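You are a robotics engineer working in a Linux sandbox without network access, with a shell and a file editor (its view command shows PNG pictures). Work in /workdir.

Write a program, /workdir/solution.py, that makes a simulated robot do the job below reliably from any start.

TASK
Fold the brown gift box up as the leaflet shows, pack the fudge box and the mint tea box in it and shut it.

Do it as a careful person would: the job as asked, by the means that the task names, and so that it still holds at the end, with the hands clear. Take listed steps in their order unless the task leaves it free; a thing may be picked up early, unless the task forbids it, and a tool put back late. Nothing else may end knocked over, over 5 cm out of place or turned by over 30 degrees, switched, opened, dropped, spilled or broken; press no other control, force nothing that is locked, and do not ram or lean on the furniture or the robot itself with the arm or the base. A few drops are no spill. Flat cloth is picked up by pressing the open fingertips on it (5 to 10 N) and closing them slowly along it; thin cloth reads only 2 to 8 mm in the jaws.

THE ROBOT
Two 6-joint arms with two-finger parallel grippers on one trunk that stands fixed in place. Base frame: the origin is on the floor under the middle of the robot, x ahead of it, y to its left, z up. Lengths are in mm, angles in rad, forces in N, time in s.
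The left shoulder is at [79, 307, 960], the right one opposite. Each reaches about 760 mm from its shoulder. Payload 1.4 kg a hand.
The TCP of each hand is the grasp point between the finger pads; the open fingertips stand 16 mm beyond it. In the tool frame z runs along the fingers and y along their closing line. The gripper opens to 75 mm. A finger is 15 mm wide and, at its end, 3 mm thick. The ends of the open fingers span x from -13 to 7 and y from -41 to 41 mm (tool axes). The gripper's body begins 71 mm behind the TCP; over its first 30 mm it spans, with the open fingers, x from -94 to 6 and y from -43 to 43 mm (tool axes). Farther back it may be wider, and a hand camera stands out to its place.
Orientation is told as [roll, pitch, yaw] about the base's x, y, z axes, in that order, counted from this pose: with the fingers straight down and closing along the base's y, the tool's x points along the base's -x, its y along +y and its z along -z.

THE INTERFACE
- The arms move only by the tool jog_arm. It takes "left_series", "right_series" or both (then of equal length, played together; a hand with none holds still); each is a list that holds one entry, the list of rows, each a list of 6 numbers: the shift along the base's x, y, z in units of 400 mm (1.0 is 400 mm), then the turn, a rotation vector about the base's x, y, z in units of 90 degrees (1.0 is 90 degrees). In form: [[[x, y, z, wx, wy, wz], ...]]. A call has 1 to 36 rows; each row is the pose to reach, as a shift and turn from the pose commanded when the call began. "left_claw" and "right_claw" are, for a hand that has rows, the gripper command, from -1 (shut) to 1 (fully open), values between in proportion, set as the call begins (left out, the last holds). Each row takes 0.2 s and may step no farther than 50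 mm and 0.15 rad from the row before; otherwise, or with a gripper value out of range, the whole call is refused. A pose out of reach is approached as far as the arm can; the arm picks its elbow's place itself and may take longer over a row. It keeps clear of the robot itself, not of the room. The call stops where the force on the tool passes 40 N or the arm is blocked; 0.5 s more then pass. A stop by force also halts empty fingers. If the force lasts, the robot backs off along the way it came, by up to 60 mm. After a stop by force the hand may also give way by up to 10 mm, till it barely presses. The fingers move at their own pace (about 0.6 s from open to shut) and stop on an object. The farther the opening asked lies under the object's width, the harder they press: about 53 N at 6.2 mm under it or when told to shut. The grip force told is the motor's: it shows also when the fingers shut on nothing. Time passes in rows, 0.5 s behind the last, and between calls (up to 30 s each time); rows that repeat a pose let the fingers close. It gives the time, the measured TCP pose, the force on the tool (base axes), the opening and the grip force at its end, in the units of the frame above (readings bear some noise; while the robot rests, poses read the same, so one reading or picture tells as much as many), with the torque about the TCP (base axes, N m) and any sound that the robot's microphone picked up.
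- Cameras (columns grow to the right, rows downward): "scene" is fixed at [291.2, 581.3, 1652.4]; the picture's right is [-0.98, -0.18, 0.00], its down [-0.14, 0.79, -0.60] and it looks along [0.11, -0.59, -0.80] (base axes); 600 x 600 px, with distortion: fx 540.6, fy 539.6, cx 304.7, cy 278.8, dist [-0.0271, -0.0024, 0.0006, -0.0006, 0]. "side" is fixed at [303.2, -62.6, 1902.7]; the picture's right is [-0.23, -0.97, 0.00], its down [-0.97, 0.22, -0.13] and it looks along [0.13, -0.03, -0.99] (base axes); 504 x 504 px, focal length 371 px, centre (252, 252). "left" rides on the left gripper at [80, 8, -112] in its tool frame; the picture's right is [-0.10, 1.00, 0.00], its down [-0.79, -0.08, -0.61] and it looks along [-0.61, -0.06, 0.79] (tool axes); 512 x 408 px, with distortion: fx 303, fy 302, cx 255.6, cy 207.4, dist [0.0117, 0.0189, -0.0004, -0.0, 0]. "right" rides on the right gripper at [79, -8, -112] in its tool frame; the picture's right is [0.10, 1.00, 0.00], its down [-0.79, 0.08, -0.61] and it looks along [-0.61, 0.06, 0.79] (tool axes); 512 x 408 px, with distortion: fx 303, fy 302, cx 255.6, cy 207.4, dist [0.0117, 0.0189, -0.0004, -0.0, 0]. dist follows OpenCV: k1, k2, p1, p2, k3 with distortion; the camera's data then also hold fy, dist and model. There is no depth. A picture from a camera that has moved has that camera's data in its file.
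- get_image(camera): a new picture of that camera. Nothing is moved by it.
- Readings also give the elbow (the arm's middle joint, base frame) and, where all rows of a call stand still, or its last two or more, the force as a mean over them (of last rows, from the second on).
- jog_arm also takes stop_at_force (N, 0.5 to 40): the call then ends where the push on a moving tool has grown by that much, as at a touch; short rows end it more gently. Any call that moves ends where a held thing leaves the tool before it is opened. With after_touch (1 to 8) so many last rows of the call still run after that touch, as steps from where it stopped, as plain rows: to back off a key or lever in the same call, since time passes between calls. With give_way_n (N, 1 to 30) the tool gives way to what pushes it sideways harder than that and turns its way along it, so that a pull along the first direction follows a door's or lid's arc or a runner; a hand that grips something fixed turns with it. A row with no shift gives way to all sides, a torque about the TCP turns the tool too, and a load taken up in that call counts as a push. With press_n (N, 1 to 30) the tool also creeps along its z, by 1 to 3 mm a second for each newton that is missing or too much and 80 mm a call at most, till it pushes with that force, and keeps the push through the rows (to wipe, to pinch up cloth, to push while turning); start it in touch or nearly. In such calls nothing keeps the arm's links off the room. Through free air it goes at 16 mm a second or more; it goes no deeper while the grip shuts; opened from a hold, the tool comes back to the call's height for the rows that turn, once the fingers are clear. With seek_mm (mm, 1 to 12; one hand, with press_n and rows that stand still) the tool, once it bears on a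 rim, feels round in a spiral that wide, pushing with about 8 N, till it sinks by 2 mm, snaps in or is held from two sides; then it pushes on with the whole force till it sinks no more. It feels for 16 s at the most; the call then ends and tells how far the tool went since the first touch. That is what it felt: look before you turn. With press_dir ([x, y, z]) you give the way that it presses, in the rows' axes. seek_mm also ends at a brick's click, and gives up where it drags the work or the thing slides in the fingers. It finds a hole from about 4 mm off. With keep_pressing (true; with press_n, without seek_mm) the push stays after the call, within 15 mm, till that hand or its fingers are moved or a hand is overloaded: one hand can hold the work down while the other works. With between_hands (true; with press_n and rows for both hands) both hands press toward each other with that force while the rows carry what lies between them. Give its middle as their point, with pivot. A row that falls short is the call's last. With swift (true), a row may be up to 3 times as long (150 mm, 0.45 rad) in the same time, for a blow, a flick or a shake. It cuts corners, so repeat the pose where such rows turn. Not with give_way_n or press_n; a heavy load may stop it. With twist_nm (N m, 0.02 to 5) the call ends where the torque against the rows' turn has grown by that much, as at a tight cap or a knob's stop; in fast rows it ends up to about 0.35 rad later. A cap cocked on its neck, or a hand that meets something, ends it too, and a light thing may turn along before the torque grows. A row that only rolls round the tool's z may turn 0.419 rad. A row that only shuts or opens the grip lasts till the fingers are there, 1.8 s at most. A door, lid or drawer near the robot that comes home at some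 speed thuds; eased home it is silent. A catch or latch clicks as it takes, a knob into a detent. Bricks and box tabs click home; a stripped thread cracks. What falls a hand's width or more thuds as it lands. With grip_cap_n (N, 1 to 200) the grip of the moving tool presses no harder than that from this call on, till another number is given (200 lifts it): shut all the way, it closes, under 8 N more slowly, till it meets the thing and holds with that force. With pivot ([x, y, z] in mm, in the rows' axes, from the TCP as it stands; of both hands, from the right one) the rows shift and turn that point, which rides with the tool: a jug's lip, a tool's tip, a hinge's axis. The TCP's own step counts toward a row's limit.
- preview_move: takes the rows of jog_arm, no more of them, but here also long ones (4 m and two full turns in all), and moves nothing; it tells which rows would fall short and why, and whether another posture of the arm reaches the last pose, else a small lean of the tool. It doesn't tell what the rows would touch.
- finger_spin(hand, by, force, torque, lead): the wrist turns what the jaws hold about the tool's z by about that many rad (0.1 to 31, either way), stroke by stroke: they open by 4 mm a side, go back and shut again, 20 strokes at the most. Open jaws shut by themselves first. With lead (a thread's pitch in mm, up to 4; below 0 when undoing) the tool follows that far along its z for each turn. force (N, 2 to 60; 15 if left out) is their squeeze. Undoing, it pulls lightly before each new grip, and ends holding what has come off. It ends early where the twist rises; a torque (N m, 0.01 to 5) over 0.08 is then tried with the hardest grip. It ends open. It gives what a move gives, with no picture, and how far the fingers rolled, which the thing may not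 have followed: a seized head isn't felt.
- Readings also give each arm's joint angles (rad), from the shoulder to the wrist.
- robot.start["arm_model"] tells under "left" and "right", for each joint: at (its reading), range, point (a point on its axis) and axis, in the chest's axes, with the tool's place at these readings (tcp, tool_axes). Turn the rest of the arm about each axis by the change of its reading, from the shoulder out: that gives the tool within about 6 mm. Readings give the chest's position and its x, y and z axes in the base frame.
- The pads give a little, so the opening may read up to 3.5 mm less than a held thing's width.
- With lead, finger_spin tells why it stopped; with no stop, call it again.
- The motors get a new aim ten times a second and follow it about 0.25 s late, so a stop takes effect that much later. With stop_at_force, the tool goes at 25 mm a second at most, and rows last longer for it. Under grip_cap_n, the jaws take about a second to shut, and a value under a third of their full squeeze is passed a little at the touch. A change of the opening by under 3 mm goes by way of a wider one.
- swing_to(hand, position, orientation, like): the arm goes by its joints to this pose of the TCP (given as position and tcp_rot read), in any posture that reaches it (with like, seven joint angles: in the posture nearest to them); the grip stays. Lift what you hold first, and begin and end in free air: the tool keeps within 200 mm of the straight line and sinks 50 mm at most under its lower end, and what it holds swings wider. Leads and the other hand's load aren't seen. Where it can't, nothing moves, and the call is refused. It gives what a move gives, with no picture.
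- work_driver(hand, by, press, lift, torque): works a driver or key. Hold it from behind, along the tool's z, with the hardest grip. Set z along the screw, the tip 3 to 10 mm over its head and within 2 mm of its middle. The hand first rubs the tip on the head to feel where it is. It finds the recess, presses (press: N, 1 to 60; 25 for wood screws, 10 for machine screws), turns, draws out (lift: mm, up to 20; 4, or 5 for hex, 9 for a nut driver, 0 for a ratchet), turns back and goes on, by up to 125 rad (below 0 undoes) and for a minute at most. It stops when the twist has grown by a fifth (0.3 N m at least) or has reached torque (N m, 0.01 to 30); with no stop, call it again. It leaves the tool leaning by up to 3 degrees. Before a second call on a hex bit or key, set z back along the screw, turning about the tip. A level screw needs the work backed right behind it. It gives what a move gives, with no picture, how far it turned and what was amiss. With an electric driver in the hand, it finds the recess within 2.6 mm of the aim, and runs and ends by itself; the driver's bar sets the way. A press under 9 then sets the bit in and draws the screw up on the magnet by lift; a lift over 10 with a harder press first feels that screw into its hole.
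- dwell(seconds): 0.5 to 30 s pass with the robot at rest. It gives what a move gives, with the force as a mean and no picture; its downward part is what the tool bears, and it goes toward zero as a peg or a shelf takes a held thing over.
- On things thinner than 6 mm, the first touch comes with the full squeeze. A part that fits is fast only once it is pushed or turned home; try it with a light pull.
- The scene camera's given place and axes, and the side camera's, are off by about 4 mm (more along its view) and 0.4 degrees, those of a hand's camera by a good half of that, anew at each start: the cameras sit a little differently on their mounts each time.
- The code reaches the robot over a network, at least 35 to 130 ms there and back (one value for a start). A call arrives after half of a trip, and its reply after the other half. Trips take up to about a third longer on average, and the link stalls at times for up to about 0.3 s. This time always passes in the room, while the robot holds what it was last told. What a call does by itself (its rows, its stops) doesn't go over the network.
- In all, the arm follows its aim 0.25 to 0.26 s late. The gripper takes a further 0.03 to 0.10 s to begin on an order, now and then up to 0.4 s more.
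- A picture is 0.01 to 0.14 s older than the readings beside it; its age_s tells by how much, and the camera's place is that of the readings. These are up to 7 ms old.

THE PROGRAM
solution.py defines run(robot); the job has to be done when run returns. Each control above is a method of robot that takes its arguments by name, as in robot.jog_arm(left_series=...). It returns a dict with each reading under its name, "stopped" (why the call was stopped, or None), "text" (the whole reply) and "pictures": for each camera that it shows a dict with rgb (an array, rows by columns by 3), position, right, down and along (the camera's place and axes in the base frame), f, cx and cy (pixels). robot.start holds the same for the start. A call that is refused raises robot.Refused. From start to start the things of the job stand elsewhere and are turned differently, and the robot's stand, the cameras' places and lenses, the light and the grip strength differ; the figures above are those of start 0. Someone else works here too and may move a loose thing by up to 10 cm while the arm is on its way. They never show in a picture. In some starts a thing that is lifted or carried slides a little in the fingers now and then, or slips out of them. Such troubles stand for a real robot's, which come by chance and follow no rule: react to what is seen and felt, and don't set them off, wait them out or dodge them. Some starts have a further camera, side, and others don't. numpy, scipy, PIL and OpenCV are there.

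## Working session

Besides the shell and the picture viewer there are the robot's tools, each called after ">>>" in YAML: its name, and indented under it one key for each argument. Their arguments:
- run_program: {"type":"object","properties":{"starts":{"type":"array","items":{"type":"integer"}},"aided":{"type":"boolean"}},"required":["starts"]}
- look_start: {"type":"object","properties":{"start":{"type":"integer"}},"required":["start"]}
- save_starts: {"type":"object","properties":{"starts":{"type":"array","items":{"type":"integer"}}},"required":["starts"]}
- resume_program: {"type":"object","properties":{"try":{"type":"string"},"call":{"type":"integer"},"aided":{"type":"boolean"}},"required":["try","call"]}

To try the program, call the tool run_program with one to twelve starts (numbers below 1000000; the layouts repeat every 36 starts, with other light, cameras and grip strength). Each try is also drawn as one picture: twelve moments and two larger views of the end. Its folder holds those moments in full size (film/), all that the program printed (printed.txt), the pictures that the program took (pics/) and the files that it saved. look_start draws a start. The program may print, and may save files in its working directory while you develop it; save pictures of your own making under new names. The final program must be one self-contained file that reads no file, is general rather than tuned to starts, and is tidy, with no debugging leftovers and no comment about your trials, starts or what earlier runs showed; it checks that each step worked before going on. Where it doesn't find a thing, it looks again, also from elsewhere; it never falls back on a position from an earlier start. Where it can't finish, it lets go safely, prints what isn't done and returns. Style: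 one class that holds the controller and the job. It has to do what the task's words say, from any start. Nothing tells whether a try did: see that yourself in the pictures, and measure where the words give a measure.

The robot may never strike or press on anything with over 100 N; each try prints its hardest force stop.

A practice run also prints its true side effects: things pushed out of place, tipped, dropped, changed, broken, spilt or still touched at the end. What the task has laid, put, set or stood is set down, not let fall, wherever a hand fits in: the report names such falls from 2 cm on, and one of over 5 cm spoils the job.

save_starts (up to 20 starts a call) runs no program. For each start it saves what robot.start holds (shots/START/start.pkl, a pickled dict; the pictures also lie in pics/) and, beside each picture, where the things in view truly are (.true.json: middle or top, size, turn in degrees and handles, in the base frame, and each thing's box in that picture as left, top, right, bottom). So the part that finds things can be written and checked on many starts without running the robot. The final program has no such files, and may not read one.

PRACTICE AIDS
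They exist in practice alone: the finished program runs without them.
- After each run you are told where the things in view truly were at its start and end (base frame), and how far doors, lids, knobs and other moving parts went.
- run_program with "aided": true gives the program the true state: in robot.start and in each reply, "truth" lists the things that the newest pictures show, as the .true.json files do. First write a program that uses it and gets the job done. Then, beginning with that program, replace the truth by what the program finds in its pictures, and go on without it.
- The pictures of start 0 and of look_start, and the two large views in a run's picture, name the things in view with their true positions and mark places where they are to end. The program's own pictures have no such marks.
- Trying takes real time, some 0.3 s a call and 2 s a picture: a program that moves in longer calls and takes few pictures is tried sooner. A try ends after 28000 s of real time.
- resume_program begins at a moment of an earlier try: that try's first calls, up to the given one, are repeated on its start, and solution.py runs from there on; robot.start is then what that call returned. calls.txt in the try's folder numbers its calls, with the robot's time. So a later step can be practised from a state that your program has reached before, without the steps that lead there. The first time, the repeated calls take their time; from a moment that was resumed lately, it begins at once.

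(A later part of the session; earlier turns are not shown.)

```bash
cd /workdir && cat src/f_pack.py; cat tools/devtail.py; cat tools/build.py; ls runs | tail -15
```

```text
    # ------------------------------------------------------------------ the small boxes

    def room(self, hand, pose):
        """How much room a hand has in this pose: to the trunk, the wall and the leaflet, and in its joints."""
        q = self.posture(hand, *pose[:2])
        if q is None:
            return -np.inf
        tip, axes, axis, point = self.chain(hand, q)
        balls = np.r_[tip + np.array([(80, 0, -128), (-15, 0, -100), (-70, 0, -90)]) @ axes.T,
                      [point[4] - 40 * axis[4], point[4] + 40 * axis[4]]]
        trunk = np.hypot(np.maximum(balls[:, 0] - 152, 0), balls[:, 2] - np.clip(balls[:, 2], *TRUNK)) - 15
        ahead, left, up = ((balls - (*self.leaflet[:2], TABLE)) @ turn('z', self.leaflet[2])).T
        leaflet = np.hypot(np.maximum(0.47 * up - 0.88 * ahead, 0), np.maximum(left, 0))
        limits = self.arms[hand].limits
        return min((np.min([trunk, leaflet, balls[:, 1] - self.table[2]], axis=0) - (20, 48, 48, 36, 36)).min(),
                   2 * np.degrees(np.minimum(q - limits[:, 0], limits[:, 1] - q).min()) - 12, np.degrees(q[2]) - 30)

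    def grasp_pose(self, hand, place, lean, back=0.0, height=9.0):
        axes = tool(0, lean, 0)
        return self.at(hand, vec(0, 0, height) - back * axes[:, 2], axes, box=place)

    def choose_grasp(self, hand, place, leans):
        """The way round and the lean with most room for gripping a small box across its width, or None."""
        grasps = [(vec(*place[:2], yaw), lean) for lean in leans for yaw in (place[2] + 90) % 180 + vec(-270, -90, 90)
                  if abs(yaw) < 115]
        rooms = [min(40, *(self.room(hand, self.grasp_pose(hand, *grasp, *off)) for off in ((0, 9), (70, 9), (70, 45))))
                 for grasp in grasps]
        return grasps[int(np.argmax(rooms))] if max(rooms, default=0) > 0 else None

    def find_item(self, name, views):
        """Looks for a small box in these pictures, and then with all cameras from one place after another."""
        for spot in [None] + SURVEY + [(450, 330, 230, 0, 25, 0), (330, 330, 230, 0, 0, 45)]:
            if spot:
                self.hover(spot)
                views = [self.look(camera) for camera in (*HANDS, *self.fixed)]
            place = self.spot_item(name, views)
            if place is not None:
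                self.items[name] = place
                if spot:
                    self.hover(PARK, self.box[1])
                return
        raise RuntimeError(f'the {name} is not to be seen')

    def in_box(self, points):
        """Points of the base frame in the gift box's frame."""
        return (points - np.r_[self.box[:2], TABLE]) @ turn('z', self.box[2])

    def is_inside(self, name):
        return self.angles['left inner wall'] > 90 and (np.abs(self.in_box(np.r_[self.items[name][:2], 0])[:2]) < (64, 100)).all()

    def pick(self, hand, name, place, lean):
        """Looks at a small box from close by, grips it and lifts it a little."""
        floor, gap, lifted = (3, ITEMS[name][1] + 14, 92) if self.is_inside(name) else (0, OPEN, 35)
        self.swing({hand: self.grasp_pose(hand, place, lean, 70, 45 + lifted - 35)}, {hand: gap})
        for _ in range(3):
            self.move({hand: self.grasp_pose(hand, place, lean, 70)}, rest=1)
            before = place
            place, fit = self.fit_item(name, self.look(hand), lambda x: self.item_corners(name, x, floor), place, (16, 16, 8))
            self.trace(f'item {place} {fit:.2f}')
            if fit < 0.7:
                raise RuntimeError(f'the {name} is no longer where it was')
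            self.items[name] = place
            if np.linalg.norm(place - before) < 15:
                break
        self.move({hand: [self.grasp_pose(hand, place, lean, back, 9 + floor) for back in (40, 0)]}, step=12, rest=1)
        self.grip({hand: 0}, rows=5, grip_cap_n=30)
        self.trace('gripped')
        self.load = hand, name, place, lean
        self.move({hand: self.grasp_pose(hand, place, lean, 0, lifted)}, step=12)
        self.check_grip(hand, name)

    def grips(self, hand, name):
        return abs(self.gap(hand) - ITEMS[name][1] + 1) < 5

    def check_grip(self, hand, name):
        if not self.grips(hand, name):
            raise RuntimeError(f'the {name} is not in the hand')

    def put_back(self, hand, name, place, lean):
        """Lays a small box that is still in the hand down where it was picked up."""
        if self.grips(hand, name):
            height = 95 if self.place_of(hand)[1] < 200 else 40
            self.lift(hand, max(height - self.place_of(hand)[2], 0))
            self.move({hand: [self.grasp_pose(hand, place, lean, 0, z) for z in (height, 9)]}, step=12, rest=2)

    def in_hand(self, hand, name, axes):
        """How far the middle of a held box's bottom lies from the fingertips, as its near end shows."""
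        def corners(x):
            return view.tip + (CORNERS * ITEMS[name] + (x[0], 0, x[1] - 9)) @ axes @ view.tool.T

        self.check_grip(hand, name)
        view = self.look(hand)
        view.clear[int(self.project(view, view.tip)[0][1]) - 30:] = False
        x, fit = self.fit_item(name, view, corners, np.zeros(2), (6, 4))
        self.trace(f'in hand {x} {fit:.2f}')
        return vec(x[0], 0, x[1]) * (fit > 0.7) - (0, 0, 9)

    def set_down(self, hand, name, lean, frame, spots, floor=0.0):
        """Carries the held box by way of these spots in a frame, lowers it till it bears and lets go."""
        axes = tool(0, lean, 0)
        middle = self.in_hand(hand, name, axes)

        def pose(spot, press=0.0):
            return self.at(hand, spot - middle, axes, press * DOWN, frame)

        goal = vec(*spots[-1][:2], floor)
        self.move({hand: [pose(vec(*spot)) for spot in spots] + [pose(goal + (0, 0, 12))]}, step=12)
        self.check_grip(hand, name)
        self.move({hand: [pose(goal), pose(goal, 3)]}, step=4, rest=1)
        self.trace('down')
        self.load = None
        self.grip({hand: ITEMS[name][1] + 9}, grip_cap_n=200)
        self.move({hand: [pose(goal), pose(goal + (-8, 0, 30)), pose(goal + (-25, 0, 100))]}, step=15)

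    def store(self, hand, name, spot):
        """Lays a small box at a spot beside the work, lengthwise ahead."""
        leans = [lean for lean in (30, 15, 0, 45, -15) if self.room(hand, self.grasp_pose(hand, spot, lean)) > 0]
        grasp = self.choose_grasp(hand, self.items[name], leans)
        if grasp is None:
            self.draw_near(hand, name, spot)
            return
        self.pick(hand, name, *grasp)
        self.move({hand: self.grasp_pose(hand, spot, grasp[1], 0, 40)}, step=15)
        self.set_down(hand, name, grasp[1], spot, [(0, 0, 25)])
        self.items[name] = spot

    def draw_near(self, hand, name, spot):
        """Slides a small box that is out of the grip's reach toward a spot, under a fingertip."""
        start = self.items[name]
        way = unit(spot[:2] - start[:2])

        def pose(slid, height, press=0.0, trial=None):
            return self.touch(hand, vec(0, 0, height), axes if trial is None else trial, DOWN, press * DOWN,
                              box=(*start[:2] + slid * way, 0))

        axes = max((tool(10, 0, -90), tool(10, 25, -60), tool(15, 45, -30)),
                   key=lambda trial: self.room(hand, pose(0, 20, 0, trial)))
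        self.move({hand: [pose(0, 90), pose(0, 32)]}, gaps={hand: 0})
        self.move({hand: [pose(0, 20), pose(0, 20, 6), pose(110, 20, 6), pose(110, 20), pose(110, 60)]}, step=10)
        self.items[name] = vec(*start[:2] + 100 * way, start[2])

    def look_inside(self, hand, name):
        """Where a small box lies in the gift box, in its frame, or None."""
        self.move({hand: self.at(hand, (-10, 25, 135), tool(5, 10, -90))}, gaps={hand: OPEN}, rest=1)
        view = self.look(hand)
        rim = np.array([(u, v, 67) for u in (-61, 61) for v in (-93, 93)])
        view.clear &= self.cover(view, rim @ turn('z', self.box[2]).T + (*self.box[:2], TABLE))
        place = self.spot_item(name, [view])
        if place is None:
            return None
        self.items[name], fit = self.fit_item(name, view, lambda x: self.item_corners(name, x, 3), place, (8, 8, 6))
        self.trace(f'inside {self.items[name]} {fit:.2f}')
        return self.in_box(self.item_corners(name, self.items[name]))

    def pack(self, hand, name, place, lean):
        """Puts a small box into the gift box on this hand's side, against the back wall."""
        u = 65 - ITEMS[name][0] / 2
        self.pick(hand, name, place, lean)
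        way = [(-20, 260, 50)] * (not self.is_inside(name)) + [(-20, 190, 95)]
        self.move({hand: [self.at(hand, spot, tool(0, lean, 0)) for spot in way]}, step=20)
        self.set_down(hand, name, lean, self.box, [(u - 20, 190, 86), (u - 15, 40, 88), (u, 40, 80), (u, 40, 50)], 3)

# ======== development harness
import pickle, base64, traceback, zlib
np.set_printoptions(suppress=True, precision=1, linewidth=200)
import builtins
DEVLOG = []
def print(*a): DEVLOG.append(' '.join(map(str, a)))
class Tap:
    def __init__(s, robot, n=0):
        s.r = robot; s.Refused = robot.Refused; s.start = robot.start; s.n = n; s.log = []; s.truth = {}; s.note(robot.start); s.job = None
    def note(s, rep):
        for t in rep.get('truth') or []: s.truth[t['name'].replace('brown gift box ', '')] = t
    def __getattr__(s, name):
        def call(**kw):
            rep = getattr(s.r, name)(**kw); s.n += 1; s.note(rep)
            slim = dict(rep); slim['pictures'] = {k: {a: b for a, b in p.items() if a != 'rgb'} for k, p in (rep.get('pictures') or {}).items()}
            s.log.append((s.n, name, kw, slim, s.job.state() if name == 'get_image' else None))
            if name != 'get_image':
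                extra = [l for l in rep['text'].split('\n') if l.strip() and not any(k in l for k in ('time_s', '_position', 'tcp_rot', 'ft_force', '_moment', 'finger_gap', 'gripper_force', 'joint angles', '_elbow', 'joints allow', 'chest ', 'stops so far', 'mean', 'head pan'))]
                if extra: print(f'   #{s.n} NOTE', str(extra)[:300])
            return rep
        return call
def short(n): return ''.join(w[0].upper() if w in HANDS else w[:2] for w in n.split())
class Dev(GiftBoxPacker):
    failures = 0; load = None; marks = {}; unsure = False; clicks = 0; fine = 0; only = ''
    def state(s): return pickle.dumps({k: v for k, v in s.__dict__.items() if k not in ('robot', 'reading', 'views')} | {'reading': {k: v for k, v in s.reading.items() if k not in ('pictures', 'truth', 'arm_model')}})
    def mark(s, name):
        s.marks[name] = (s.robot.n, s.state(), dict(s.robot.truth)); print(f'== {name} call {s.robot.n} t={s.reading["time_s"]:.0f}', s.true())
    def true(s):
        T = s.robot.truth; b = T.get('brown gift box')
        return ' '.join(f"{short(n)}={t['now']:.{s.fine}f}" for n, t in sorted(T.items()) if 'now' in t and abs(t['now']) > 1.5 and re.search(s.only, n)) + (f" box{[int(x) for x in b['centre']]}{b['yaw'] + 90:.0f}/{b['tilt']}" if b else '')
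    def say(s, tag='', hands=HANDS):
        out = []
        for h in hands:
            tip, R, _ = s.true_pose(h); t2, R2, _ = s.true_pose(h, s.arms[h].aim); m = turn('z', -s.box[2]) * vec(1, SIDE[h], 1)[:, None]
            out.append(f"{h[0].upper()}{s.place_of(h).round().astype(int)} e{(m @ (tip - t2)).round().astype(int)} a{np.degrees(np.linalg.norm(logm(R @ R2.T))):.0f} F{(m @ s.reading[h + '_ft_force']).round().astype(int)} g{s.gap(h):.1f}")
        print(f'#{s.robot.n}', tag, ' '.join(out), '|', s.true())
    def trace(s, tag): s.say(tag, [h for h in HANDS if s.arms[h].push[2] > -10 and s.place_of(h)[1] < 290] or HANDS)
    def measure(s, *hinges, **kw):
        b = s.box.copy(); sup = GiftBoxPacker.measure(s, *hinges, **kw)
        print(f'#{s.robot.n} EST {sup:.2f} {s.box} d{s.box - b}', ' '.join(f'{short(n)}={s.angles[n]:.0f}' for n in hinges), '|', s.true()); return sup
    est = measure
    def shows(s, views, name, instead):
        v = GiftBoxPacker.shows(s, views, name, instead); t = s.robot.truth.get(name, {}).get('now')
        print(f'#{s.robot.n} SHOWS {name} {v:.2f} true {t}')
        if t is not None and (v < (0.4 if name == 'lid' else -0.45)) != (abs(t - instead) < abs(t - s.angles[name])): SUMMARY.append(f'(shows {short(name)} {v:.2f} true {t:.0f})')
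        return v if t is None or not TRUTH_CHECKS else 1.0 if abs(t - instead) > abs(t - s.angles[name]) else -1.0
    def items_true(s): return ' '.join(f"{n[0]}{[int(x) for x in t['centre']]}{t['yaw']:.0f}/{t['tilt']}" for n in ITEMS for t in [s.robot.truth.get(n)] if t)
    def attempt(s, what, step, *a):
        def logged(*a):
            try: step(*a)
            except Exception as e:
                where = '<'.join([f.name for f in traceback.extract_tb(e.__traceback__) if f.name not in ('logged', 'move', 'play')][::-1][:3])
                SUMMARY.append(f'[{s.index} #{s.robot.n} {where}: {str(e)[:90]}]'); s.say('FAIL ' + where); s.fails += 1
                if s.fails >= MAX_FAILS: raise SystemError('enough')
                raise
        s.index = [st[0] for st in s.steps()].index(what); s.mark(str(s.index)); print('   ', what, s.items_true())
        return GiftBoxPacker.attempt(s, what, logged, *a)
    fails = 0
    def run_from(s, first, last=99):
        for st in s.steps()[first:last]:
            if not s.attempt(*st): return SUMMARY.append('GAVE UP')
        s.mark('end'); SUMMARY.append('DONE')
    def snap(s, *names):
        for n in names: s.robot.get_image(camera=n) if n in HANDS or n in s.fixed else None
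SUMMARY = []; VERBOSE = False; TRUTH_CHECKS = False; MAX_FAILS = 5
def run(robot):
    if RESUME:
        n, st, T = pickle.loads(zlib.decompress(base64.b64decode(RESUME[min(RESUME, key=lambda t: abs(t - robot.start['time_s']))])))
        g = Dev.__new__(Dev); g.__dict__.update(pickle.loads(st)); g.robot = Tap(robot, n); g.robot.truth = T | g.robot.truth
    else:
        g = Dev(Tap(robot))
    g.robot.job = g
    for a in g.arms.values(): a.__dict__.setdefault('rise', 0.0); a.__dict__.setdefault('bears', np.zeros(3))
    try: experiment(g)
    except Exception as e: print(traceback.format_exc()[-700:]); g.say('died'); SUMMARY.append('DIED ' + repr(e)[:80])
    finally:
        open('dev.txt', 'w').write('\n'.join(DEVLOG)); builtins.print('\n'.join(DEVLOG) if VERBOSE else ' '.join(SUMMARY))
        pickle.dump(dict(log=g.robot.log, marks=g.marks, end=g.state()), open('log.pkl', 'wb'))
"""build.py EXPERIMENT [RUN_DIR_PREFIX MARK]... -> solution.py (dev)"""
import sys,glob,pickle,zlib,base64,os
src=''.join(open(f).read() for f in sorted(glob.glob('/workdir/src/[a-y]_*.py')))
res={}
for run,mark in zip(sys.argv[2::2],sys.argv[3::2]):
    d=f'/workdir/runs/{run}'
    if not os.path.isdir(d): d=sorted(glob.glob(d+'*'))[0]
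    m=pickle.load(open(d+'/log.pkl','rb'))['marks'][mark]
    t=pickle.loads(m[1])['reading']['time_s']
    res[t]=base64.b64encode(zlib.compress(pickle.dumps(m))).decode(); print('resume',d.split('/')[-1],'call',m[0],'t',t)
out=src+open('/workdir/tools/devtail.py').read()+f'\nRESUME = {res!r}\n'+open(f'/workdir/exp/{sys.argv[1]}.py').read()
compile(out,'s','exec'); open('/workdir/solution.py','w').write(out)
057_start14
057_start22
057_start23
057_start3
057_start6
058_start0
059_start3
060_start14
061_start14
062_start14
063_start14
064_start14
065_start14
066_start14
067_start14
```

```bash
cd /workdir && for r in 061 063 067; do echo "== $r"; cut -c1-150 runs/${r}_start14/dev.txt | sed 's/\[ */[/g; s/  */ /g' | head -42; done
```

```text
== 061
#429 EST 0.45 [399.5 0.7 -1.6] d[1.6 -0.2 -0.3] | bawa=87.6 box[396, -4, 741]-1/0
#433 lid held L[73 35 227] e[0 0 -4] a1 F[-2 -2 6] g2.0 R[-10 345 191] e[-1 0 1] a0 F[0 0 1] g0.0 | bawa=87.6 box[396, -3, 741]-1/0
#434 flap bent 80 L[6 34 198] e[0 -1 2] a1 F[-1 1 6] g2.0 | bawa=87.6 li=13.5 tufl=68.7 box[394, -2, 741]-2/0
#435 flap a L[6 34 193] e[2 3 4] a1 F[0 1 5] g10.5 | bawa=87.6 li=13.0 tufl=70.8 box[394, -2, 741]-2/0
#436 flap b L[10 35 181] e[5 4 7] a2 F[-3 1 8] g26.2 | bawa=87.6 li=10.8 tufl=84.7 box[394, -2, 741]-2/0
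 #437 NOTE ['stopped in row 4 (left hand): the arm was blocked; the commanded pose is now the measured one']
 #438 NOTE ['stopped in row 2 (left hand): the arm was blocked; the commanded pose is now the measured one']
#439 flap c L[20 33 170] e[6 2 1] a1 F[-2 3 8] g26.1 | bawa=87.6 li=6.6 tufl=119.1 box[394, -2, 741]-2/0
#444 creased L[-24 98 190] e[-3 2 -13] a3 F[0 -1 -1] g49.5 | bawa=87.6 tufl=64.7 box[394, -2, 741]-2/0
#451 EST 0.55 [397.4 1.4 -2.6] d[-2.2 0.6 -1. ] | bawa=87.6 tufl=64.7 box[394, -2, 741]-2/0
#451 SHOWS tuck flap 0.97 true 64.7
#453 pre L[67 18 231] e[-4 -1 -7] a1 F[4 0 0] g74.6 | bawa=87.6 tufl=67.3 box[394, -2, 741]-2/0
#454 (0, 56) L[66 19 227] e[0 1 -1] a0 F[-4 2 -1] g74.6 | bawa=87.6 tufl=67.5 box[394, -2, 741]-2/0
#456 (2.2, 59) L[60 18 219] e[0 0 -4] a0 F[2 0 1] g74.6 | bawa=87.6 li=2.8 tufl=73.3 box[394, -2, 741]-2/0
#458 (4.5, 62) L[54 20 215] e[1 2 -4] a0 F[4 -1 1] g74.6 | bawa=87.6 li=3.1 tufl=79.2 box[394, -2, 741]-2/0
#460 (6.7, 65) L[45 19 211] e[-2 0 -3] a1 F[2 -1 1] g74.6 | bawa=87.6 li=3.1 tufl=84.3 box[394, -2, 741]-2/0
#462 (9, 68) L[38 21 200] e[-4 3 -9] a2 F[1 -1 0] g74.6 | bawa=87.6 tufl=73.8 box[394, -2, 741]-2/0
#464 (11, 75) L[30 23 186] e[-6 5 -14] a3 F[-3 1 0] g74.6 | bawa=87.6 tufl=73.2 box[394, -2, 741]-2/0
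== 063
#429 EST 0.44 [399.5 0.7 -1.7] d[1.5 -0.3 -0.4] | bawa=88 box[396, -4, 741]-1/0
#433 lid held L[73 35 228] e[1 0 -2] a1 F[-2 -2 7] g2.0 R[-10 346 191] e[-1 0 1] a0 F[0 0 1] g0.0 | bawa=88 box[396, -3, 741]-1/0
#434 flap bent 80 L[6 34 198] e[0 -1 2] a1 F[0 1 6] g2.0 | bawa=88 li=13 tufl=70 box[394, -2, 741]-2/0
#435 flap a L[7 34 193] e[3 3 5] a1 F[0 1 5] g10.4 | bawa=88 li=12 tufl=72 box[394, -2, 741]-2/0
#436 flap b L[9 34 177] e[4 3 3] a1 F[-3 1 7] g26.1 | bawa=88 li=11 tufl=94 box[394, -2, 741]-2/0
#437 flap c L[17 34 166] e[2 3 -4] a1 F[-2 1 7] g26.7 | bawa=88 li=9 tufl=123 box[394, -2, 741]-2/0
 #439 NOTE ['stopped in row 4 (left hand): the held thing left the tool; the commanded pose is now the measured one']
#443 creased L[-23 99 188] e[-2 3 -15] a2 F[1 -1 -1] g49.9 | bawa=88 tufl=72 box[394, -2, 741]-2/0
#450 EST 0.55 [393.5 1.7 -2.7] d[-6. 1. -1.] | bawa=88 tufl=72 box[394, -2, 741]-2/0
#450 SHOWS tuck flap 0.97 true 72.4
ERR [0. 0. 0.]
#453 (0, 65) 0.0 L[68 18 215] e[0 0 1] a1 F[3 0 2] g57.6 | bawa=88 li=2 tufl=73 box[394, -2, 741]-2/0
#454 (2, 92) 0.1 L[63 17 200] e[1 -1 6] a1 F[-4 1 2] g57.6 | bawa=88 li=6 tufl=89 box[394, -2, 741]-2/0
#455 (2, 115) 0.5 L[60 17 173] e[-2 -1 -3] a0 F[-6 -1 1] g57.7 | bawa=88 tufl=122 box[394, -2, 741]-2/0
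#456 (12, 118) 1.3 L[35 18 161] e[6 0 -1] a1 F[4 -1 2] g43.1 | bawa=88 li=9 tufl=128 box[394, -2, 741]-2/0
ERR [-9. 0. -5.]
#459 (0, 65) 0.0 L[61 16 212] e[2 -2 3] a1 F[3 0 1] g57.9 | bawa=88 li=3 tufl=75 box[384, 2, 741]-2/0
#460 (2, 92) 0.1 L[52 16 196] e[-1 -2 6] a1 F[-4 0 2] g57.9 | bawa=88 li=4 tufl=98 box[384, 2, 741]-2/0
#461 (2, 115) 0.0 L[52 17 170] e[0 -1 -1] a0 F[-5 -1 2] g58.0 | bawa=88 tufl=128 box[384, 2, 741]-2/0
#462 (12, 118) 1.5 L[26 18 156] e[7 0 -2] a1 F[4 -1 4] g43.1 | bawa=88 li=8 tufl=133 box[384, 2, 741]-2/0
ERR [9. 0. 5.]
#465 (0, 65) 0.0 L[75 19 216] e[-1 1 -3] a1 F[3 -1 0] g58.0 | bawa=88 tufl=78 box[374, 6, 741]-1/0
#466 (2, 92) 0.1 L[74 18 200] e[3 0 1] a1 F[-3 1 2] g57.8 | bawa=88 li=4 tufl=78 box[374, 6, 741]-1/0
#467 (2, 115) 0.0 L[79 17 189] e[9 -1 8] a2 F[-2 1 1] g58.2 | bawa=88 li=2 tufl=77 box[374, 6, 741]-1/0
#468 (12, 118) 0.0 L[40 24 153] e[2 6 -15] a2 F[5 0 1] g43.0 | bawa=89 li=8 tufl=77 box[356, 3, 741]3/0
ERR [9. 0. -5.]
#471 (0, 65) 0.0 L[76 19 206] e[-1 0 -3] a1 F[3 0 0] g57.6 | bawa=89 tufl=77 box[351, 3, 741]5/0
#472 (2, 92) 0.1 L[68 23 179] e[-3 5 -11] a2 F[-4 1 0] g57.6 | bawa=89 tufl=77 box[351, 3, 741]5/0
#473 (2, 115) 0.1 L[74 26 158] e[4 8 -13] a3 F[-6 1 -1] g57.6 | bawa=89 tufl=77 box[351, 3, 741]5/0
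#474 (12, 118) 0.1 L[39 25 142] e[1 7 -16] a2 F[4 0 0] g42.7 | bawa=89 li=6 tufl=77 box[351, 3, 741]5/0
ERR [-9. 0. 5.]
#477 (0, 65) 0.0 L[57 18 216] e[-1 0 -3] a1 F[3 0 0] g57.9 | bawa=89 li=2 tufl=77 box[347, 4, 741]7/0
#478 (2, 92) 0.0 L[51 24 188] e[-2 6 -12] a2 F[-4 1 -1] g57.9 | bawa=89 li=2 tufl=77 box[347, 4, 741]7/0
#479 (2, 115) 0.1 L[56 26 168] e[4 9 -14] a3 F[-4 0 -1] g57.9 | bawa=89 li=2 tufl=77 box[347, 4, 741]7/0
#480 (12, 118) 0.0 L[21 24 153] e[2 6 -14] a2 F[4 0 1] g42.7 | bawa=89 li=5 tufl=77 box[335, 2, 741]8/0
#487 EST 0.46 [331.5 5.8 6.3] d[-62. 4.1 9. ] | bawa=89 tufl=77 box[334, 2, 741]8/0
#489 (0, 65, 30) 58 0.1 L[67 19 212] e[-1 1 -2] a1 F[1 0 1] g57.9 | bawa=89 tufl=77 box[334, 2, 741]8/0
#490 (2, 92, 29) 58 0.2 L[61 17 195] e[-1 -1 1] a0 F[-2 1 2] g57.9 | bawa=89 li=4 tufl=97 box[334, 2, 741]8/0
#491 (2, 115, 33) 58 0.1 L[62 20 172] e[1 2 -5] a1 F[-3 0 1] g58.0 | bawa=89 tufl=125 box[334, 2, 741]8/0
#492 (12, 118, 43) 43 1.5 L[34 20 162] e[5 2 -1] a1 F[3 0 3] g43.6 | bawa=89 li=9 tufl=126 box[334, 2, 741]8/0
#493 (24, 117, 43) 47 3.2 L[19 19 154] e[8 1 5] a2 F[3 1 6] g43.6 | bawa=91 li=15 tufl=127 box[334, 2, 741]8/0
#494 (40, 115, 44) 50 2.5 L[-10 19 131] e[-1 1 1] a0 F[1 0 5] g50.1 | bawa=91 li=38 tufl=119 box[334, 2, 741]8/0
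== 067
#429 EST 0.53 [399.3 1.1 -1.6] d[1.3 0.2 -0.2] | bawa=88 box[396, -4, 741]-1/0
#433 lid held L[73 35 229] e[1 0 -2] a0 F[-3 -1 8] g2.0 R[-10 346 191] e[-1 0 1] a0 F[1 0 0] g0.0 | bawa=88 box[396, -3, 741]-1/0
#434 flap bent 80 L[7 34 198] e[1 -1 2] a1 F[0 1 6] g2.0 | bawa=88 li=12 tufl=70 box[394, -2, 741]-2/0
#435 flap a L[0 34 193] e[3 3 3] a1 F[1 0 4] g13.0 | bawa=88 li=15 tufl=69 box[394, -2, 741]-2/0
#436 flap 88 6.0 L[3 34 187] e[7 3 14] a4 F[-1 0 6] g30.0 | bawa=88 li=12 tufl=68 box[394, -2, 741]-2/0
#437 flap 102 7.5 L[5 34 179] e[9 3 15] a4 F[-2 0 6] g30.0 | bawa=88 li=10 tufl=90 box[394, -2, 741]-2/0
#438 flap 116 9.0 L[-18 52 90] e[-19 21 -66] a14 F[0 0 -1] g29.9 | bawa=88 tufl=62 box[395, -2, 741]-2/0
#443 creased L[-30 97 210] e[0 1 5] a1 F[1 -2 -1] g49.6 | bawa=88 tufl=58 box[395, -2, 741]-2/0
#448 EST 0.51 [395.9 2.1 -2.1] d[-3.4 1. -0.5] | bawa=88 tufl=58 box[395, -2, 741]-2/0
#448 SHOWS tuck flap 0.97 true 58.5
== 17 call 448 t=746 bawa=88 tufl=58 box[395, -2, 741]-2/0
 shut the lid f[403, 41, 753]-2/0 m[404, -42, 753]177/0
#453 EST 0.54 [395.9 2.1 -2.1] d[0.1 -0. -0. ] | bawa=88 tufl=58 box[395, -2, 741]-2/0
#455 (0, 65, 39) 58 0.1 L[60 18 220] e[1 0 2] a1 F[4 0 1] g57.7 | bawa=88 li=3 tufl=65 box[395, -2, 741]-2/0
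#456 (4, 90, 35) 58 0.1 L[51 17 200] e[-1 -1 6] a1 F[-4 1 2] g57.7 | bawa=88 li=9 tufl=85 box[395, -2, 741]-2/0
#457 (3, 113, 37) 58 0.4 L[52 17 174] e[-3 -1 -2] a1 F[-4 1 2] g57.8 | bawa=88 tufl=120 box[395, -2, 741]-2/0
#458 (12, 118, 43) 43 1.7 L[33 17 163] e[5 -1 1] a1 F[3 0 5] g43.1 | bawa=88 li=9 tufl=127 box[395, -2, 741]-2/0
#459 (24, 117, 43) 47 2.3 L[16 17 151] e[5 0 2] a1 F[4 -1 5] g46.3 | bawa=91 li=13 tufl=130 box[393, -2, 741]-2/0
#460 (40, 115, 44) 50 2.4 L[-5 16 132] e[5 -1 2] a1 F[3 -1 2] g47.8 | bawa=91 li=26 tufl=134 box[385, -3, 741]-1/0
#461 (54, 114, 44) 50 2.2 L[-16 16 116] e[6 -1 6] a2 F[1 0 5] g53.4 | bawa=91 li=35 tufl=128 box[383, -3, 741]-2/0
#462 FAIL tuck_in<shut_lid L[-46 67 154] e[-4 4 -5] a2 F[2 -2 -1] g50.9 R[-3 345 191] e[0 0 1] a0 F[-1 1 -1] g0.0 | bawa=91 li=6 tufl=123 box[346
Trouble in the step "shut the lid": the tuck flap slipped from the fingers.
#472 EST 0.31 [346.8 54.4 -1.2] d[-49.1 52.4 0.9] | bawa=91 li=13 tufl=72 box[344, 49, 741]-1/0
#474 (24.599999999999998, 65, 48) 58 0.1 L[-14 18 197] e[-2 0 -4] a1 F[1 0 1] g57.8 | bawa=91 li=13 tufl=72 box[344, 49, 741]-1/0
#475 (28.599999999999998, 90, 44) 58 0.3 L[0 18 180] e[8 0 8] a3 F[-2 2 3] g58.1 | bawa=91 li=13 tufl=72 box[344, 49, 742]-1/0
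#476 (27.599999999999998, 113, 46) 58 1.2 L[42 16 182] e[37 -2 28] a10 F[-1 2 6] g58.0 | bawa=91 li=13 tufl=72 box[346, 49, 756]-1/13
#477 FAIL tuck_in<shut_lid L[-2 62 210] e[8 -2 6] a2 F[-1 0 -2] g57.8 R[41 396 190] e[0 0 0] a0 F[0 -1 0] g75.2 | bawa=91 li=11 tufl=70 box[34
Trouble in the step "shut the lid": the tuck flap slipped from the fingers.
#487 EST 0.35 [345.9 55.5 -0.8] d[-0.9 1. 0.4] | bawa=91 li=11 tufl=70 box[344, 49, 741]-1/0
#489 (24.599999999999998, 65, 32) 58 0.1 L[4 17 202] e[0 0 1] a1 F[-1 0 2] g57.7 | bawa=91 li=18 tufl=82 box[344, 49, 741]-1/0
#490 (28.599999999999998, 90, 28) 58 0.2 L[5 16 179] e[-1 -2 -1] a1 F[-2 0 0] g57.7 | bawa=91 li=20 tufl=105 box[344, 49, 741]-1/0
#491 (27.599999999999998, 113, 30) 58 1.5 L[20 22 161] e[4 4 -6] a2 F[-2 -1 -1] g58.1 | bawa=91 li=13 tufl=109 box[356, 49, 741]-1/0
#492 (36.599999999999994, 118, 43) 43 48.3 L[16 15 157] e[24 -3 19] a6 F[0 2 6] g57.0 | bawa=91 li=16 tufl=111 box[357, 42, 742]-1/0
#493 FAIL tuck_in<shut_lid L[-22 65 182] e[1 3 -7] a2 F[-1 0 -3] g57.0 R[39 345 191] e[0 0 1] a0 F[0 0 -1] g75.2 | bawa=91 li=4 tufl=111 box[31
Trouble in the step "shut the lid": the tuck flap slipped from the fingers.
```

```bash
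cd /workdir; ls runs/063_start14 runs/063_start14/film runs/063_start14/pics; ls /tmp/src_056
```

```text
runs/063_start14:
calls.txt
dev.txt
film
film.png
log.pkl
pics
printed.txt
solution.py

runs/063_start14/film:
00_703s.png
01_714s.png
02_714s.png
03_747s.png
04_787s.png
05_787s.png
06_801s.png
07_801s.png
08_847s.png
09_848s.png
10_848s.png
11_848s.png

runs/063_start14/pics:
498_left.json
498_left.png
499_right.json
499_right.png
500_scene.json
500_scene.png
501_side.json
501_side.png
519_left.json
519_left.png
520_right.json
520_right.png
521_scene.json
521_scene.png
522_side.json
522_side.png
557_left.json
557_left.png
558_right.json
558_right.png
559_scene.json
559_scene.png
560_side.json
560_side.png
581_left.json
581_left.png
582_right.json
582_right.png
583_scene.json
583_scene.png
584_side.json
584_side.png
a_head.py
b_arm.py
c_eye.py
d_prep.py
e_fold.py
f_pack.py
g_lid.py
h_job.py
```

```bash
cd /workdir && cut -c1-150 runs/063_start14/dev.txt | sed 's/\[ */[/g; s/  */ /g' | tail -n +43; sed -n '/def bend_flap/,/the steps of the job/p' runs/063_start14/solution.py; grep -n "^TUCKING\|^CLOSING" -A2 runs/063_start14/solution.py
```

```text
#495 (54, 114, 44) 50 2.8 L[-26 18 109] e[-3 1 -1] a1 F[2 -1 2] g49.9 | bawa=91 li=55 tufl=117 box[334, 2, 741]8/0
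#496 (63, 113, 44) 51 2.6 L[-33 18 91] e[-5 1 -4] a2 F[0 1 3] g49.7 | bawa=91 li=67 tufl=114 box[334, 2, 741]8/0
#497 (70, 112, 44) 53 0.1 L[-33 17 82] e[-3 0 -1] a1 F[-2 2 7] g52.7 | bawa=91 li=72 tufl=114 box[334, 2, 741]8/0
#499 taken L[-33 18 81] e[-2 1 -2] a1 F[0 2 6] g52.6 R[-31 54 97] e[-3 3 -1] a1 F[1 1 4] g0.0 | bawa=91 li=75 tufl=115 box[334, 2, 741]8/0
#500 let go L[-58 58 133] e[2 -5 6] a2 F[1 -1 0] g58.6 R[-30 53 98] e[-1 2 0] a1 F[1 0 3] g0.0 | bawa=91 li=75 tufl=100 box[336, 3, 741]7/0
#501 shut L[-60 61 129] e[0 -1 2] a1 F[1 -2 -1] g58.6 R[-34 55 70] e[0 4 0] a1 F[-1 1 12] g0.0 | bawa=91 li=91 tufl=89 box[336, 2, 741]7/0
#503 off L[-60 62 129] e[0 0 2] a1 F[2 -1 -2] g58.6 R[-34 54 119] e[0 3 -3] a1 F[0 0 -1] g0.0 | bawa=91 li=91 tufl=89 box[336, 3, 741]7/0
#510 EST 0.61 [337.8 7.7 6.2] d[6.3 1.9 -0.1] | bawa=91 li=91 tufl=89 box[336, 3, 741]7/0
#510 SHOWS lid 0.89 true 90.9
    def bend_flap(self, hand):
        """Bends the tuck flap that this hand grips as far as the wrist goes, and presses it on with the upper finger."""
        def pressing(lid, flap, force, gap=26):
            hinge, rotation = self.flap_frame(lid, flap)
            point = hinge + rotation @ vec(1.5, 35, 34)
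            return self.pad(hand, point - 7 * axes[:, 0], axes, 1, force * unit(LID_HINGE + (-25, 35, 0) - point), gap)

        most = next((total for total in range(88, 70, -2)
                     if self.solve(hand, *self.flap_grip(hand, 8, total - 3)[:2], self.arms[hand].aim) is not None), 70)
        axes = turn('y', -most) @ tool(55, 0, -90)
        self.move({hand: [self.flap_grip(hand, 0.12 * total, 0.88 * total, 5) for total in np.linspace(0, most, 6)]},
                  step=12, rest=2)
        self.trace(f'flap bent {most}')
        self.check_card(hand)
        self.move({hand: pressing(10, most - 4, 5, 10)}, gaps={hand: 10}, rest=1)
        self.trace('flap a')
        self.move({hand: pressing(9, 90, 7)}, gaps={hand: 26}, rest=1)
        self.trace('flap b')
        self.move({hand: pressing(5, 102, 7.5)}, step=5, rest=1)
        self.trace('flap c')
        self.wait(5)
        self.move({hand: [pressing(4, 85, 4), pressing(2, 62, 0)]}, step=10)
        self.angles.update({'lid': 0, 'tuck flap': 65})
        self.let_go(hand, 50)
        self.trace('creased')

    def tuck_in(self, hand):
        """Folds the tuck flap in with one finger, backs the lid with the other and carries both down between the jaws.

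        The other hand then takes the lid over and presses it shut.
        """
        def astride(lid, flap, reach, ahead, back=0.0, down=0.0, off=0.0):
            hinge, rotation = self.flap_frame(lid, flap)
            point, normal = hinge + rotation @ vec(1.5 + off, 22, reach), turn('y', -lid)[:, 0]
            axes = turn('y', -ahead) @ tool(np.interp(point[2], (130, 240), (40, 54)), 0, -90)
            gap = (1.5 + (hinge - point) @ normal) / cos(lid - ahead) if lid > 8 else 58
            return self.pad(hand, point - 6 * axes[:, 0], axes, -1, (back, 0, -down), gap), gap

        def on_lid(lid, force=0.0, off=0.0):
            fold = turn('y', -lid)
            return self.touch(other, LID_HINGE + fold @ vec(1.5 + off, 55, 100), tool(46, -5, -90), -fold[:, 0], force * DOWN)

        other = OTHER[hand]
        self.move({hand: [self.at(hand, (30, 200, 265), tool(54, 14, -90)), astride(0, 65, 30, 10, off=40)[0]]}, gaps={hand: 58})
        for stage in ((0, 65, 30, 10), (2, 92, 29, 0, 0, 2), (2, 115, 33, -9, 0.8, 3.4), (12, 118, 43, -9, 0, 3.2),
                      (24, 117, 43, -6, -1, 3.8), (40, 115, 44, 8, -0.8, 3.8), (54, 114, 44, 21, -0.3, 3.2), (63, 113, 44, 29, 0.3, 3),
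                      (70, 112, 44, 34, 0.5, 3)):
            pose, gap = astride(*stage)
            self.move({hand: pose}, step=8, rest=1, gaps={hand: gap} if abs(gap - self.gap(hand)) > 3.2 else None)
            self.angles.update({'lid': stage[0], 'tuck flap': stage[1]})
            self.trace(f'{stage[:3]} {gap:.0f} {self.reading[hand + "_gripper_force"]}')
        self.move({other: [self.at(other, (-15, 170, 180), tool(46, -5, -90)), on_lid(62, off=25), on_lid(62)]}, gaps={other: 0})
        self.move({other: [on_lid(68, 1), on_lid(75, 3.5)]}, step=6, rest=1)
        self.trace('taken')
        tip, axes, _ = pose
        self.move({hand: [(tip - back * axes[:, 2], axes, np.zeros(3)) for back in (0, 15, 70)]}, step=10, gaps={hand: gap + 6})
        self.trace('let go')
        self.move({other: [on_lid(82, 4.5), on_lid(90, 6), on_lid(91, 9)]}, step=5, rest=2)
        self.trace('shut')
        self.wait(6)
        self.move({other: [on_lid(90), on_lid(90, off=50)]}, step=8, rest=1)
        self.trace('off')
        self.angles.update({'lid': 90, 'tuck flap': 90})

    # ------------------------------------------------------------------ the steps of the job
```

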